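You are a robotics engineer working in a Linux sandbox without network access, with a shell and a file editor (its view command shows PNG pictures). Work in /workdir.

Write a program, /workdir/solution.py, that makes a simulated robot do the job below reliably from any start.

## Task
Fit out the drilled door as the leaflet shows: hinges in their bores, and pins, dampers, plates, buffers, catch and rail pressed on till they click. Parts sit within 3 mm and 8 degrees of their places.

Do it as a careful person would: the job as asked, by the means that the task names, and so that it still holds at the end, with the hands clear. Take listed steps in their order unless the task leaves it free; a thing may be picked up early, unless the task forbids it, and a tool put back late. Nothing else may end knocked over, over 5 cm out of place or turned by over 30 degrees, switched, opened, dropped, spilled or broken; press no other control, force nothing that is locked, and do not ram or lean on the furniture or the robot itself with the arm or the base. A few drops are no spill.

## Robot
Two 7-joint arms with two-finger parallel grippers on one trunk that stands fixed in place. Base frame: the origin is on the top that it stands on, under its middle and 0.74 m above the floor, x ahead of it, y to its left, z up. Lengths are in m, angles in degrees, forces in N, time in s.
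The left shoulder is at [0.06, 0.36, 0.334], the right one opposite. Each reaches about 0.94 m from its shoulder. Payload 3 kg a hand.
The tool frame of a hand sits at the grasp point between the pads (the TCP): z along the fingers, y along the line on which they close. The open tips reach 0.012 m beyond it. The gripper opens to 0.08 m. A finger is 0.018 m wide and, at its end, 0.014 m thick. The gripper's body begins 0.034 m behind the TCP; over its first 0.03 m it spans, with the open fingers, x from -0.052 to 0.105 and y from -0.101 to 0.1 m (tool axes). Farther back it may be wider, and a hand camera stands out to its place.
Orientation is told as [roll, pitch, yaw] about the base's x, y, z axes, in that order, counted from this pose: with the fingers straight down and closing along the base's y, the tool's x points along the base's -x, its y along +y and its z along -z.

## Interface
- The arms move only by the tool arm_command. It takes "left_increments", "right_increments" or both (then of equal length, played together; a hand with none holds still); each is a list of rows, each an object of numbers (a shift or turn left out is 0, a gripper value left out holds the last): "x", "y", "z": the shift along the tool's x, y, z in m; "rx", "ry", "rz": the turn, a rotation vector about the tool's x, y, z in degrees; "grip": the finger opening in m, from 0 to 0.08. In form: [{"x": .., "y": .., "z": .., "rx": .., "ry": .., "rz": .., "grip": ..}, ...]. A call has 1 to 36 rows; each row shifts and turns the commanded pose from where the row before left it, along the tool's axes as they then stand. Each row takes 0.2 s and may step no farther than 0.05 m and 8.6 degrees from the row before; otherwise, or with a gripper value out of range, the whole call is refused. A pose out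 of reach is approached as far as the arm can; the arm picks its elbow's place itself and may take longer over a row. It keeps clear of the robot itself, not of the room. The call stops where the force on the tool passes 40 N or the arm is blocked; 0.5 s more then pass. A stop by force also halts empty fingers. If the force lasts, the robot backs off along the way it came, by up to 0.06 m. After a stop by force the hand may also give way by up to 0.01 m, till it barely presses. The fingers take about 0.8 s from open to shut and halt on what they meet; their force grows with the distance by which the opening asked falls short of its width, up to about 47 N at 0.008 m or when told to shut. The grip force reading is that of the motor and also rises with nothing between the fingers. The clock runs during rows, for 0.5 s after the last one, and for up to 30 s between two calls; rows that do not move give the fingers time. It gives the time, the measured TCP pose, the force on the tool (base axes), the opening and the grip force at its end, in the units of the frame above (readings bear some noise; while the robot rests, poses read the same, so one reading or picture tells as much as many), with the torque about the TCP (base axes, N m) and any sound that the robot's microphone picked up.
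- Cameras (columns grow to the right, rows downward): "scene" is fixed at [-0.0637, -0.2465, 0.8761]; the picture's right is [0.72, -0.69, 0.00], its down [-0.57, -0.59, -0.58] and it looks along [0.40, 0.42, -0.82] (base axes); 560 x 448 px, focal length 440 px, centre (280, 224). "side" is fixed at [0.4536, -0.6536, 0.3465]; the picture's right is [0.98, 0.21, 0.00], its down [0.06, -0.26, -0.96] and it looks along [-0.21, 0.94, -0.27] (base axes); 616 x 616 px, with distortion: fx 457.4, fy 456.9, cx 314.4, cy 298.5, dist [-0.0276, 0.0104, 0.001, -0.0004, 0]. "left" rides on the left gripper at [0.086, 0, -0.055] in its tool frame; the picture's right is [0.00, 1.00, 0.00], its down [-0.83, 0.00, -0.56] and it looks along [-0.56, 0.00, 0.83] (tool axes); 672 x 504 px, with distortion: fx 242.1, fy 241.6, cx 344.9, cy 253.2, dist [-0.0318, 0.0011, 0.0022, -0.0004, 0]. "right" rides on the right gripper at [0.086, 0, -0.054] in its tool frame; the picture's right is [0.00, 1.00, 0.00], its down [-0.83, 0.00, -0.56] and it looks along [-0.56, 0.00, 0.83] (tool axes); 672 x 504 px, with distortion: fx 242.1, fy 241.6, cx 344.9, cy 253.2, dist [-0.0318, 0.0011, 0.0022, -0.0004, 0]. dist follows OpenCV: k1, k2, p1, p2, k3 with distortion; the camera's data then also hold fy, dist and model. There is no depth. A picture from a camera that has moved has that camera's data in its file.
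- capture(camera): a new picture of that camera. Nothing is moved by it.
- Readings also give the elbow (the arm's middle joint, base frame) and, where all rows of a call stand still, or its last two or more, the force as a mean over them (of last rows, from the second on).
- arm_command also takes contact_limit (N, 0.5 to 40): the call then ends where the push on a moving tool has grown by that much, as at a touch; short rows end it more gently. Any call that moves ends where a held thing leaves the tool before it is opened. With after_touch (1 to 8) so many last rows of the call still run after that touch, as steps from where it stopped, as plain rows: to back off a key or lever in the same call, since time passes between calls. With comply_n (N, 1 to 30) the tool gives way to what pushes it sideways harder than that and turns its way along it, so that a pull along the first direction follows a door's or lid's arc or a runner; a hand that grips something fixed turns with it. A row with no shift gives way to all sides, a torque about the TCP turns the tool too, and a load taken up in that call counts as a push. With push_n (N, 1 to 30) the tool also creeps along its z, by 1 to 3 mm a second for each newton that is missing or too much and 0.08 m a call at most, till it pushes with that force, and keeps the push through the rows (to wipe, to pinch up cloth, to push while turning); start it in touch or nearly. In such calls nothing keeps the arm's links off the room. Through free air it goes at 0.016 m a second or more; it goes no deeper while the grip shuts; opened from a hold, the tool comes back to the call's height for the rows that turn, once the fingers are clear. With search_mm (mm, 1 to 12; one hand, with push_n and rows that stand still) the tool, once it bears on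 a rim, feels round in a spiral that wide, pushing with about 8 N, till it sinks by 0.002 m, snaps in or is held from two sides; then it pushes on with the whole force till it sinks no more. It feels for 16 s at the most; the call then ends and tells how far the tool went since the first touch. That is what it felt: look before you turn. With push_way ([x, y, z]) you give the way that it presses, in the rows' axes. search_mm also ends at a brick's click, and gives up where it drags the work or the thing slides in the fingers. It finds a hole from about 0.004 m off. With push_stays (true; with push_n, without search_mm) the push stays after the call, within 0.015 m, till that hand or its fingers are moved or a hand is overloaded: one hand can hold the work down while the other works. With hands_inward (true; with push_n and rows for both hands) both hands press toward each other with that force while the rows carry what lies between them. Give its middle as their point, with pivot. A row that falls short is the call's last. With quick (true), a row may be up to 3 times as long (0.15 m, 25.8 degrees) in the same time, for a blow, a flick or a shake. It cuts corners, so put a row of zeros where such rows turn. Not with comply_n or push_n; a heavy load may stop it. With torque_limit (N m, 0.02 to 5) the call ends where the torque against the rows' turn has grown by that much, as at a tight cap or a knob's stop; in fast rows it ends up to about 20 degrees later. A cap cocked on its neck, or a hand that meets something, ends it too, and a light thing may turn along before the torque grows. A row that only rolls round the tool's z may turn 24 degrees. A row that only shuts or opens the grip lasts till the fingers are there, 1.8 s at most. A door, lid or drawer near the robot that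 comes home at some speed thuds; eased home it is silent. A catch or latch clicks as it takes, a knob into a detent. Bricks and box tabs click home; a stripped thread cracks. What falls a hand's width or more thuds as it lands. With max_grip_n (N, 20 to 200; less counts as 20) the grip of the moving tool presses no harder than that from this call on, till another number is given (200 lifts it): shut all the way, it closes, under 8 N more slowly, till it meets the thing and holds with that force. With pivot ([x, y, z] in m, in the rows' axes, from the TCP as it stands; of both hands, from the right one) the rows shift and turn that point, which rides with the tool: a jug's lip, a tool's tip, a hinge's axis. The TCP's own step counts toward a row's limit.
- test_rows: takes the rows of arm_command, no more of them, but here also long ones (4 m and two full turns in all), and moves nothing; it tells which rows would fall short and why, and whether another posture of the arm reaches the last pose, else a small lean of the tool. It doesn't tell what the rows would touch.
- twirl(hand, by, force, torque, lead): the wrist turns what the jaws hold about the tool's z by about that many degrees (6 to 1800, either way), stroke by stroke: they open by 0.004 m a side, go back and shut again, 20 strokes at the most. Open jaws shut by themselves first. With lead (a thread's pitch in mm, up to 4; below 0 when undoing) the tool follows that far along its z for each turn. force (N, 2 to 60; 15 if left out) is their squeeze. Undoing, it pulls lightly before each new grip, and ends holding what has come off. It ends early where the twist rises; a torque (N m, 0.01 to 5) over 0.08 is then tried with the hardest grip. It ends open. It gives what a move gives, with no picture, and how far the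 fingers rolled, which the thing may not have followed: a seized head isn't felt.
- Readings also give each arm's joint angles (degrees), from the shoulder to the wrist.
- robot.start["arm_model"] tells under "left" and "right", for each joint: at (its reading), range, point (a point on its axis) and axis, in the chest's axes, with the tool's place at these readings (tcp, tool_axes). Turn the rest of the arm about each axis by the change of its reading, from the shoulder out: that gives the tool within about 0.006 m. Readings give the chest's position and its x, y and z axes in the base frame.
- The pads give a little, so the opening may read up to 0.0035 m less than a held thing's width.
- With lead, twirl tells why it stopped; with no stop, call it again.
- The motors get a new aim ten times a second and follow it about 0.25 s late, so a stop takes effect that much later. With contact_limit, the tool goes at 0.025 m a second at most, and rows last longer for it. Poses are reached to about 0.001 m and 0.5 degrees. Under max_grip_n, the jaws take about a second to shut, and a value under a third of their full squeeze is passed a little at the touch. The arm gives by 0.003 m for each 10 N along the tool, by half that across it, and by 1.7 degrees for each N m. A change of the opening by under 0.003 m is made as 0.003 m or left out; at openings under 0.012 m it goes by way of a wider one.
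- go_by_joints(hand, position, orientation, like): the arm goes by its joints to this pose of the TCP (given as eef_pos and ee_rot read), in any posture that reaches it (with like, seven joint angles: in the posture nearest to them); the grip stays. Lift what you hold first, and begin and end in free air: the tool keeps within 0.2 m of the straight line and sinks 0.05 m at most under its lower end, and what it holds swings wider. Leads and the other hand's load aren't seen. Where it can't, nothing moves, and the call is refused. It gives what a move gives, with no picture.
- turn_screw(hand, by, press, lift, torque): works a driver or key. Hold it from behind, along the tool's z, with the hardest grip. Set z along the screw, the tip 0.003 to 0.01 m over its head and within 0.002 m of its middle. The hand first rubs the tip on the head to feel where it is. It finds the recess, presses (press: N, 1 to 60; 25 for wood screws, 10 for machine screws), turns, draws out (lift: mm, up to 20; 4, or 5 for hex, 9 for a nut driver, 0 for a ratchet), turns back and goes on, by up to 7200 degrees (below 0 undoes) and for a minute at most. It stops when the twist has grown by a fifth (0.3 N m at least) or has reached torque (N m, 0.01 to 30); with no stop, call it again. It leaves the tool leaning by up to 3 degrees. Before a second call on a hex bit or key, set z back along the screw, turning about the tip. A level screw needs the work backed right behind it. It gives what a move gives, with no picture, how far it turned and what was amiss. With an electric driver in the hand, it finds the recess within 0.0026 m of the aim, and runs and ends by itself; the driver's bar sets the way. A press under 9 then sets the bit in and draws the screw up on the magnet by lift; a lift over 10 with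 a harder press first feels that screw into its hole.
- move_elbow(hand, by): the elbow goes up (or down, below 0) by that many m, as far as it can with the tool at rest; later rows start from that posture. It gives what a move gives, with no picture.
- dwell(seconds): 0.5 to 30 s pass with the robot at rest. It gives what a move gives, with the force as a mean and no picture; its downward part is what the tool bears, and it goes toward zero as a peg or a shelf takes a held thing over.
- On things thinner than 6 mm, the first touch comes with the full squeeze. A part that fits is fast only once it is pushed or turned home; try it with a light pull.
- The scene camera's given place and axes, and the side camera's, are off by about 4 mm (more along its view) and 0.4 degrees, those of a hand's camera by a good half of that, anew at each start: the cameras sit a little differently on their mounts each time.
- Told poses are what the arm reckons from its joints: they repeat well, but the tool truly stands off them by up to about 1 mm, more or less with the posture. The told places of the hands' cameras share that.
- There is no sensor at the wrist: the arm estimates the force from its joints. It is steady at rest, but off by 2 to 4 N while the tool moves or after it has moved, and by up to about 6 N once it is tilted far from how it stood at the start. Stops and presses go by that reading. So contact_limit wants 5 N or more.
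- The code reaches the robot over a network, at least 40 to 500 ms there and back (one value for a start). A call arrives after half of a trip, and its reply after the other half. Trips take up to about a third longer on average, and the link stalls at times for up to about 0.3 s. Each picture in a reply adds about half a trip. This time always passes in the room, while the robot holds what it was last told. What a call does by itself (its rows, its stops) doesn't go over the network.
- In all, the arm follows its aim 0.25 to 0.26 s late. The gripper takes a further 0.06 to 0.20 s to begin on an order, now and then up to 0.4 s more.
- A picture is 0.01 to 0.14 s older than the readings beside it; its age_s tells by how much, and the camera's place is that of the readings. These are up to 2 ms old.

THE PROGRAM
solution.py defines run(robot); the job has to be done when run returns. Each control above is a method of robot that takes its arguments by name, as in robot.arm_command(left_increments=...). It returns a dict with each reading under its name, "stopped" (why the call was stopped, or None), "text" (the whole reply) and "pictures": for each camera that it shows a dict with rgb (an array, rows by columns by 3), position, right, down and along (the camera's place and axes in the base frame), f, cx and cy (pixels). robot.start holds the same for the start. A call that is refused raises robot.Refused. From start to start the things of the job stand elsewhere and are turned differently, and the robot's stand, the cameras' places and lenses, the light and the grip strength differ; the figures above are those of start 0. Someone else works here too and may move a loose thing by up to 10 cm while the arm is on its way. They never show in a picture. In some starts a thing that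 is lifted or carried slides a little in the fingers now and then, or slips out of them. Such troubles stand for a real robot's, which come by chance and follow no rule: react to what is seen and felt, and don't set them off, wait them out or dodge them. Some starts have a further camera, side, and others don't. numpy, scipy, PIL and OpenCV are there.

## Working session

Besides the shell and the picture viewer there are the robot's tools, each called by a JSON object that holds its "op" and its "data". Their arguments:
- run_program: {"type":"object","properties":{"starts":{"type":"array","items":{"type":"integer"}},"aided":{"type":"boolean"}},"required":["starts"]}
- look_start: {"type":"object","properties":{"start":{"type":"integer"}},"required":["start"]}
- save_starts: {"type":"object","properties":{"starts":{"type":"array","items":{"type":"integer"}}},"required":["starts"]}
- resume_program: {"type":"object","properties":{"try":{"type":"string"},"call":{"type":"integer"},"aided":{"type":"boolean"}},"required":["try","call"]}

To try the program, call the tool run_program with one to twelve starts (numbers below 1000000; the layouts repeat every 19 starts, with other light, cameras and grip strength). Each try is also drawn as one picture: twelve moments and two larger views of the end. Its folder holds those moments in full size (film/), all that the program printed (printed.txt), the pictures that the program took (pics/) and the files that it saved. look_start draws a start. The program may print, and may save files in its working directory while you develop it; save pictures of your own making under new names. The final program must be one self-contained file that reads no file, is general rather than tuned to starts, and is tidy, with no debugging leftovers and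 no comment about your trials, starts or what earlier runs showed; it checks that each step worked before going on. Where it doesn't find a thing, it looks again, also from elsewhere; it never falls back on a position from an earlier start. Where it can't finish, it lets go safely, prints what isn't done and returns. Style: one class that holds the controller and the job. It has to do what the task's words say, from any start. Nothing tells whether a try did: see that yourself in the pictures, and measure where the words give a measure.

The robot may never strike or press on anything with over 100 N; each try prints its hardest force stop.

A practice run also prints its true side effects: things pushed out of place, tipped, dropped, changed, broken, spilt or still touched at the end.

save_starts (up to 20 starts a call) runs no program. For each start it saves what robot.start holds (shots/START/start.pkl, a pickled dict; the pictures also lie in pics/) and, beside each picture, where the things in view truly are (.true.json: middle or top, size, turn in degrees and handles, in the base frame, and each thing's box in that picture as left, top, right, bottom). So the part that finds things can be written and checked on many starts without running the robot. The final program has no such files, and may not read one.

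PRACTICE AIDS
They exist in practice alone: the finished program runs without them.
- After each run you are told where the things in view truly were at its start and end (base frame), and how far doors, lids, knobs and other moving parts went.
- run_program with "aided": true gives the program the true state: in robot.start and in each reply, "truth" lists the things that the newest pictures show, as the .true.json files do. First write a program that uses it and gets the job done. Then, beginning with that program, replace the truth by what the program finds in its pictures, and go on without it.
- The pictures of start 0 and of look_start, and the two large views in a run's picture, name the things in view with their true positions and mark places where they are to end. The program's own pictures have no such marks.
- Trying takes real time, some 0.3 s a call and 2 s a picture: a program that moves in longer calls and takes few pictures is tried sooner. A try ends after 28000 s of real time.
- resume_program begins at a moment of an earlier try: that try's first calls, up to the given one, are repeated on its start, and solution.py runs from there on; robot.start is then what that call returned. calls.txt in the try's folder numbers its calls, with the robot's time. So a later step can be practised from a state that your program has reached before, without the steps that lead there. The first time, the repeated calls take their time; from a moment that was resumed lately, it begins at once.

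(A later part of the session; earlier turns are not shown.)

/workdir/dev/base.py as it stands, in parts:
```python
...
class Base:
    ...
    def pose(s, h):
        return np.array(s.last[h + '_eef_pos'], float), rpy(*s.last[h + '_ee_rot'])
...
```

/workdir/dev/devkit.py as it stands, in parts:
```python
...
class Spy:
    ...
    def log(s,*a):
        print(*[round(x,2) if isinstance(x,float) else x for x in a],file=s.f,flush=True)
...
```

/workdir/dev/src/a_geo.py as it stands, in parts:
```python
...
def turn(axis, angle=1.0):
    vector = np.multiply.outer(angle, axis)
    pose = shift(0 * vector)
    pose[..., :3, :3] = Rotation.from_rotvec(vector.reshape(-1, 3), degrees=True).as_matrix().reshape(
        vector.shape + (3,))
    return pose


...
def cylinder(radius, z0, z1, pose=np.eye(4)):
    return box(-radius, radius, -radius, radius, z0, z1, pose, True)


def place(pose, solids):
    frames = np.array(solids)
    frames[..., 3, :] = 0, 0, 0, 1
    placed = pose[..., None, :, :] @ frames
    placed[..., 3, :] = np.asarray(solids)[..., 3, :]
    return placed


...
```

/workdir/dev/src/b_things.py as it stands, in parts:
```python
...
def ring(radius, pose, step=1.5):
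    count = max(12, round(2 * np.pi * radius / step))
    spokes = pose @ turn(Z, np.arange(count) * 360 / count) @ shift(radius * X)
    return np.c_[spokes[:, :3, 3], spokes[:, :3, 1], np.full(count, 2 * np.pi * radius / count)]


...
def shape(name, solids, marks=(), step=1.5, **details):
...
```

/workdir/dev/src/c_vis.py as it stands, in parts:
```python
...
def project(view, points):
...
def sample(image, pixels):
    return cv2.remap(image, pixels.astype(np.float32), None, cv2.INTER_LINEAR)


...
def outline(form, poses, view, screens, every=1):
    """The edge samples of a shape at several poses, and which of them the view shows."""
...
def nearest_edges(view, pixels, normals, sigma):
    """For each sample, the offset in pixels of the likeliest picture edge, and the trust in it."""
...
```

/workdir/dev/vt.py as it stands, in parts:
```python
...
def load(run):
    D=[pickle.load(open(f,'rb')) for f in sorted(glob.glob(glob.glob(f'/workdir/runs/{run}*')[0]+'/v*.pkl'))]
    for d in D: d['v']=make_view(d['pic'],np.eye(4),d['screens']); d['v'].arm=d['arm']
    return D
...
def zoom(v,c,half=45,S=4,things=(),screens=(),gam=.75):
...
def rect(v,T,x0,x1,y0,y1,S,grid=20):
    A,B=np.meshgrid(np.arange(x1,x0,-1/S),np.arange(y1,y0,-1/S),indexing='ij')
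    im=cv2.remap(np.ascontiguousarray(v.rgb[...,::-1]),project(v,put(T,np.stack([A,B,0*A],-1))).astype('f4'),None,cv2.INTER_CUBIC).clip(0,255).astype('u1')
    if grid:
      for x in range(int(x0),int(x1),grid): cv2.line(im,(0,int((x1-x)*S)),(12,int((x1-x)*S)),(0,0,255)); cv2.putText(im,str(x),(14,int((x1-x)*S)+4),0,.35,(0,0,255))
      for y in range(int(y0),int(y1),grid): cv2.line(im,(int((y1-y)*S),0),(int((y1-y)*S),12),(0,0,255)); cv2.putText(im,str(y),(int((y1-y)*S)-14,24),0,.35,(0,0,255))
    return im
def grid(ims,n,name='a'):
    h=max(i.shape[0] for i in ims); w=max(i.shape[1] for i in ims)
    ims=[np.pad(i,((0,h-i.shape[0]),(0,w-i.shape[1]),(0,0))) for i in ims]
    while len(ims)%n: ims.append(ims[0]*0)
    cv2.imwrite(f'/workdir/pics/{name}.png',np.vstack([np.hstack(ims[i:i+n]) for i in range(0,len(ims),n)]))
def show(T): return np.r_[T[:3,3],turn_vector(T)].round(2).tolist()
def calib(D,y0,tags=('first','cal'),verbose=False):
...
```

View /workdir/pics/a.png

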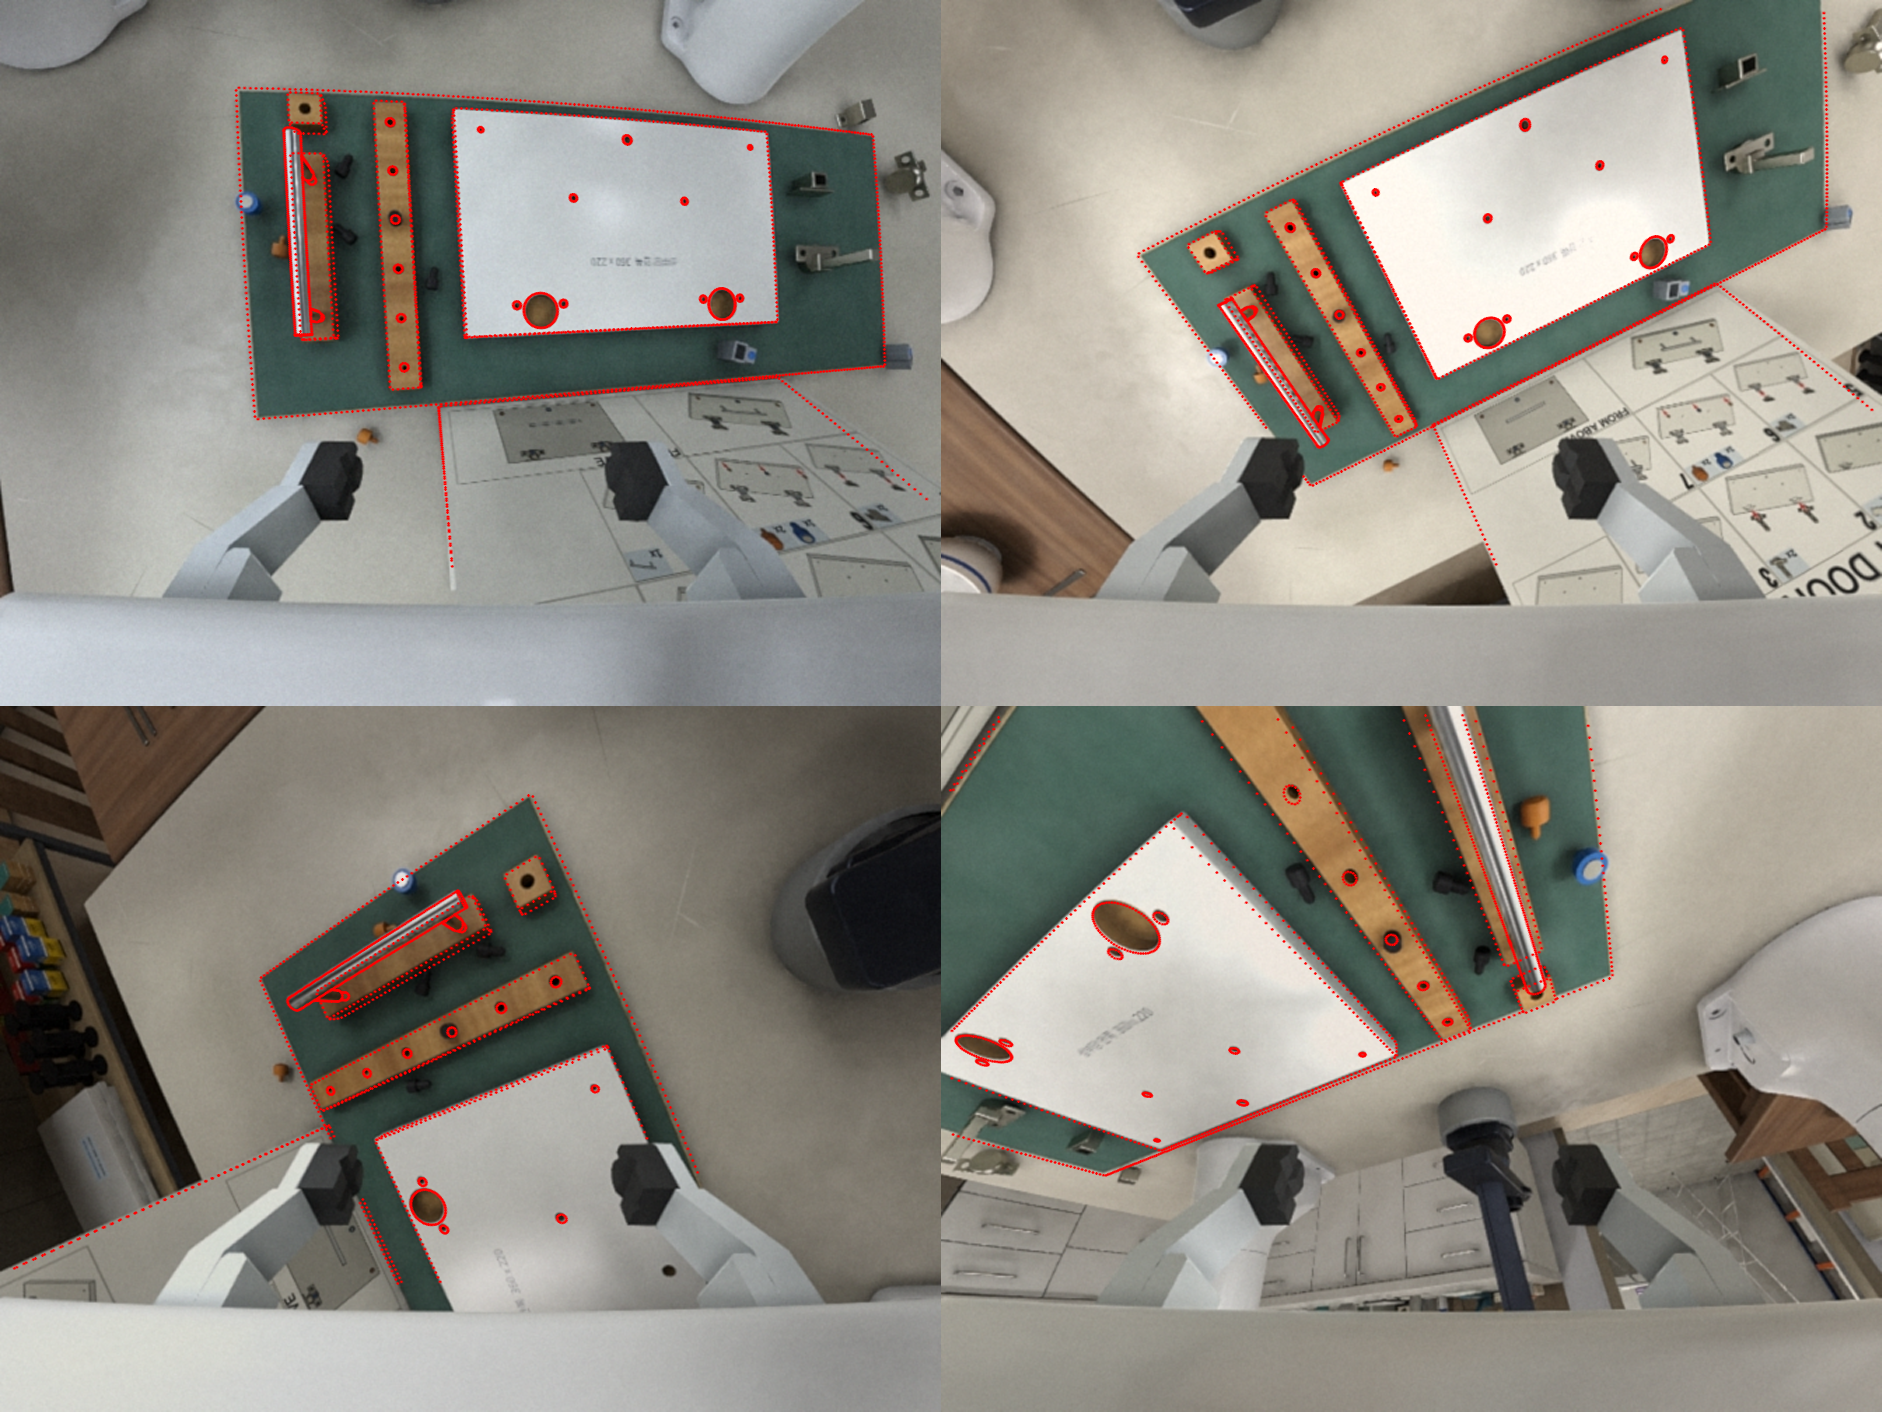

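```bash
cat > /tmp/t.py <<'E'
import sys; sys.path.insert(0,'/workdir/dev')
from vt import *
D=load('008'); calib(D,195)
L=at(468.5,195)@SLOPE
ims=[rect(D[i]['v'],L,-20,340,-230,230,1.9) for i in (0,28,8)]
ims.append(rect(D[28]['v'],at(310.6,194,25),-160,160,-380,-200,2.6,10))
grid(ims,2)
# dims by coordinate search
V=[d['v'] for d in D if d['arm']=='right']
def sc(f,T,scr,sg=1):
    tot=0;n=0
    for v in V:
        P,px,nn,L=outline(f,T[None],v,scr); k=L>0
        if k.any() and norm(v.pose[:3,3]-T[:3,3])<350: tot+=nearest_edges(v,px[k],nn[k],sg)[1]@L[k]; n+=L.sum()
    return tot/n
def tune(fn,par,T,scr=()):
    for sg,st in ((2,1),(1.5,.5),(1,.25)):
        T=fit(fn(**par),T,V,scr,(3,3,.5,.1,.1,.5),(2,1.5,1))[0]
        for k in par:
            vals=par[k]+st*np.arange(-3,4); par[k]=float(vals[np.argmax([sc(fn(**{**par,k:x}),T,scr,sg) for x in vals])])
    print(par,show(T),sc(fn(**par),T,scr))
rail=place(at(310,-120,14)@turn(Z,90),RAIL.solids)
tune(lambda a,b,c,d:shape('',[box(-a,a,-b,b,0,16)],[ring(c if x<50 else d,at(x,0,16)) for x in range(-115,116,46)],step=3),dict(a=135,b=14,c=3.8,d=3),at(310.6,-46,9),rail)
tune(lambda a,b:shape('',[box(-a,a,-b,b,0,16)],step=3),dict(a=84,b=14),at(310.6,-121,9),rail)
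tune(lambda a,b,c:shape('',[box(-a,a,-b,b,0,16)],[ring(c,at(z=16))]),dict(a=14,b=14,c=5),at(184.6,-121,9),rail)
tune(lambda r,l,z,p,y:shape('',[cylinder(r,-l,l,at(z=z)@ACROSS)]+[cylinder(p,11,40,at(y=s*y)) for s in (1,-1)]),dict(r=6,l=82,z=45,p=5,y=64),at(310.6,-121,14)@turn(Z,90),place(at(310,195,9),BOARD.solids))
E
python /tmp/t.py
```

```text
{'a': 134.5, 'b': 14.0, 'c': -1.4500000000000002, 'd': -2.25} [310.68, -45.89, 8.69, 0.27, 0.02, -0.1] 0.835494399784433
{'a': 85.0, 'b': 14.0} [310.49, -121.0, 8.78, 0.03, 0.03, -0.1] 0.7454047817796748
{'a': 13.75, 'b': 13.75, 'c': 4.75} [184.56, -120.66, 8.7, 0.05, 0.23, 0.12] 0.6480765159282399
{'r': 5.75, 'l': 81.5, 'z': 45.0, 'p': 5.25, 'y': 63.75} [310.56, -120.66, 14.3, 0.13, -0.1, 89.81] 0.5547331123855391
```

View /workdir/pics/a.png

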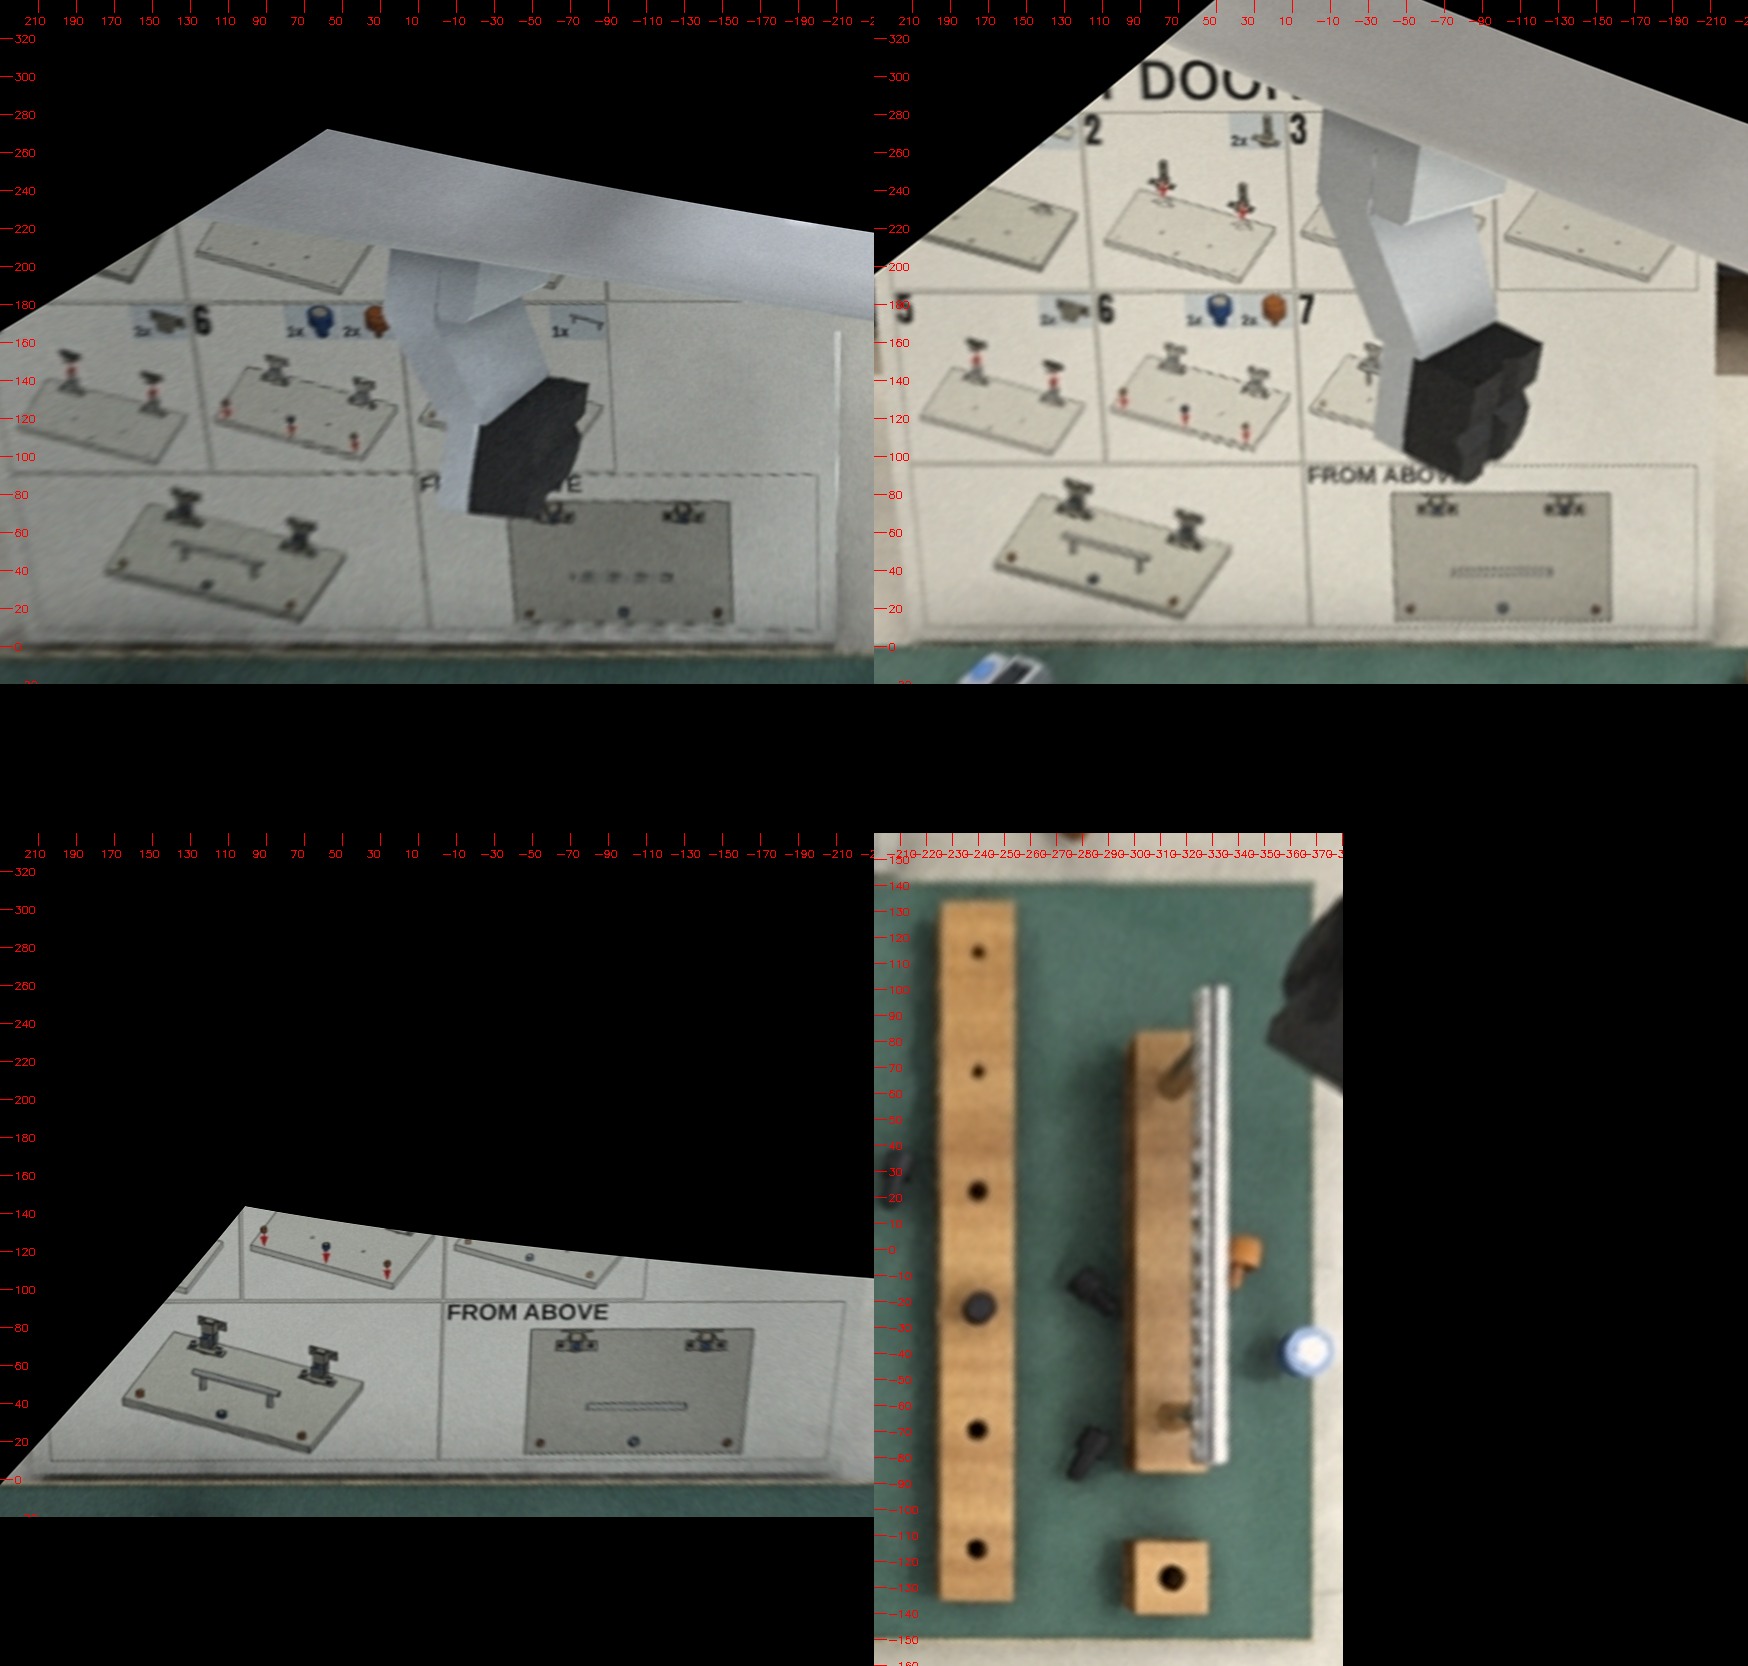

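```bash
cat > /tmp/t.py <<'E'
import sys; sys.path.insert(0,'/workdir/dev')
from vt import *
D=load('008'); calib(D,195)
V=[D[i]['v'] for i in (0,28,8,9,4,5)]
best=[]
A,B=np.meshgrid(np.arange(10,180,1.5),np.arange(-200,200,1.5),indexing='ij')
for sl in np.arange(54,68,1.):
  for x0 in np.arange(464,476,1.):
    P=put(at(x0,195)@turn(Y,-sl),np.stack([A,B,0*A],-1)); I=[]
    for v in V[:4]:
        if not hasattr(v,'hp'):
            g=np.log(v.rgb.mean(2)+10); v.hp=cv2.GaussianBlur(g,(0,0),1)-cv2.GaussianBlur(g,(0,0),4); v.hp[300:]=0; v.hp=v.hp.clip(-.1,.1)
            if v is V[0] or v is V[1]: v.hp[300:420]=(cv2.GaussianBlur(g,(0,0),1)-cv2.GaussianBlur(g,(0,0),4))[300:420].clip(-.1,.1)
        I.append(sample(v.hp,project(v,P)))
    I=np.array(I); best.append(((I.sum(0)**2-(I**2).sum(0)).sum(),sl,x0))
print(sorted(best)[-6:])
_,sl,x0=max(best)
L=at(x0,195)@turn(Y,-sl)
grid([rect(D[i]['v'],L,-20,340,-230,230,2,10) for i in (0,28,8,9)],2)
E
python /tmp/t.py
```

```text
[(np.float32(231.92062), np.float64(58.0), np.float64(464.0)), (np.float32(233.8393), np.float64(61.0), np.float64(466.0)), (np.float32(242.52258), np.float64(60.0), np.float64(466.0)), (np.float32(243.62173), np.float64(59.0), np.float64(464.0)), (np.float32(244.48097), np.float64(59.0), np.float64(465.0)), (np.float32(247.6141), np.float64(60.0), np.float64(465.0))]
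```

View /workdir/pics/a.png

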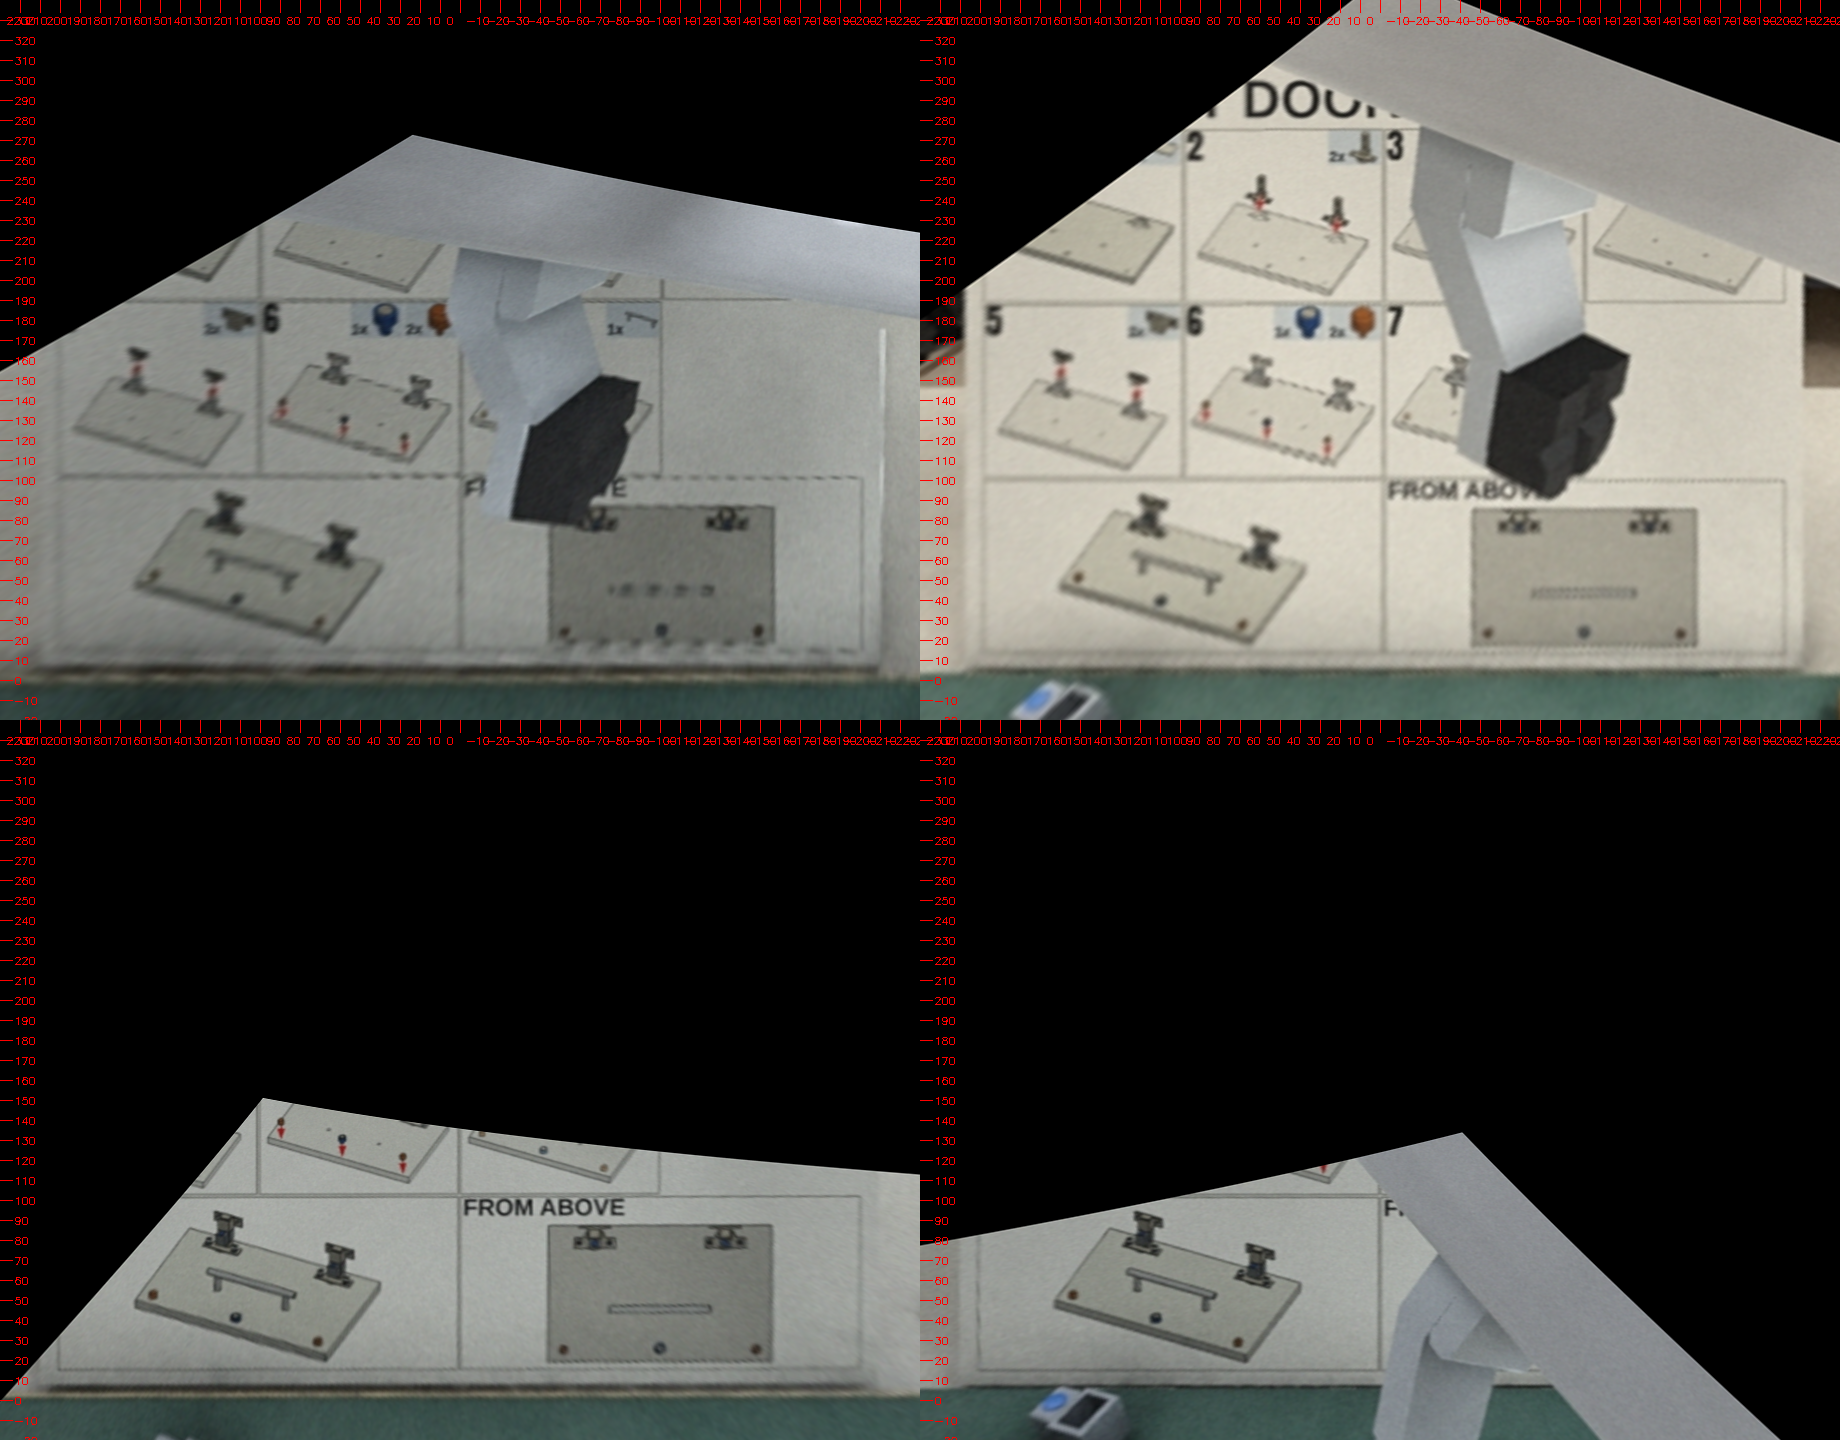

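```bash
cd /workdir
cat > /tmp/t.py <<'E'
import sys; sys.path.insert(0,'/workdir/dev')
from vt import *
D=load('008'); calib(D,195); ims=[]
for d in D:
    if d['tag'].startswith('part'):
        t=json.loads(d['tag'].split(' ',1)[1]); c=np.array(t['centre'])*1000; h=48 if t['name']=='cup hinge' else 32 if t['name']=='cross plate' else 24
        ims.append(zoom(d['v'],c,h,105/h,gam=.8))
        px=project(d['v'],c[None])[0].round().astype(int); rgb=d['v'].rgb
        w=np.median(rgb[450:],axis=(0,1)); print(t['name'],np.median(rgb[px[1]-3:px[1]+4,px[0]-3:px[0]+4],axis=(0,1)),'hand',w,'noise',round(float(d['v'].noise),4))
grid(ims,9)
E
python /tmp/t.py
```

```text
cup hinge [64. 63. 60.] hand [219. 228. 236.] noise 0.0047
cup hinge [142. 141. 133.] hand [209. 217. 222.] noise 0.0042
cup hinge [109. 110. 104.] hand [166. 169. 171.] noise 0.0048
cup hinge [107. 106. 101.] hand [185. 194. 199.] noise 0.0062
cup hinge [190. 193. 193.] hand [131. 135. 132.] noise 0.0071
cup hinge [57. 67. 57.] hand [141. 144. 141.] noise 0.0074
hinge damper [60. 63. 70.] hand [154. 156. 154.] noise 0.005
hinge damper [129. 135. 146.] hand [156. 157. 154.] noise 0.0052
hinge damper [122. 132. 141.] hand [181. 189. 193.] noise 0.0054
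cross plate [109. 110. 101.] hand [223. 233. 242.] noise 0.006
cross plate [2. 2. 3.] hand [171. 178. 185.] noise 0.0064
cross plate [104. 110. 104.] hand [167. 174. 179.] noise 0.0049
hinge damper [29. 32. 35.] hand [141. 147. 149.] noise 0.0057
hinge damper [57. 61. 66.] hand [136. 142. 144.] noise 0.006
hinge damper [37. 40. 44.] hand [132. 135. 133.] noise 0.0072
cross plate [174. 175. 170.] hand [191. 196. 201.] noise 0.0047
cross plate [136. 135. 127.] hand [195. 203. 209.] noise 0.0055
cross plate [101.  97.  83.] hand [158. 159. 156.] noise 0.0052
locking pin [28. 27. 28.] hand [154. 151. 141.] noise 0.0064
locking pin [29. 28. 28.] hand [183. 181. 176.] noise 0.0081
locking pin [25. 25. 25.] hand [219. 220. 218.] noise 0.0064
locking pin [30. 29. 30.] hand [205. 206. 204.] noise 0.0064
locking pin [42. 42. 42.] hand [198. 196. 189.] noise 0.0054
locking pin [31. 32. 32.] hand [162. 160. 153.] noise 0.0044
locking pin [16. 12.  9.] hand [175. 172. 163.] noise 0.0065
locking pin [14. 11. 10.] hand [170. 168. 162.] noise 0.0048
locking pin [24. 22. 21.] hand [173. 172. 165.] noise 0.0081
locking pin [35. 34. 34.] hand [147. 142. 131.] noise 0.006
locking pin [13. 12. 12.] hand [198. 198. 195.] noise 0.0078
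locking pin [16. 15. 14.] hand [167. 165. 156.] noise 0.0067
door buffer [144.  91.  44.] hand [168. 165. 159.] noise 0.005
door buffer [136.  88.  52.] hand [179. 174. 163.] noise 0.0044
door buffer [165. 100.  41.] hand [193. 190. 181.] noise 0.005
door buffer [201. 129.  58.] hand [193. 190. 183.] noise 0.0039
door buffer [177. 108.  44.] hand [183. 179. 168.] noise 0.0051
door buffer [105.  58.  21.] hand [170. 167. 156.] noise 0.0043
catch button [119. 114. 105.] hand [194. 194. 189.] noise 0.0043
catch button [12. 37. 68.] hand [134. 129. 118.] noise 0.0067
catch button [ 42.  77. 130.] hand [211. 207. 199.] noise 0.0035
```

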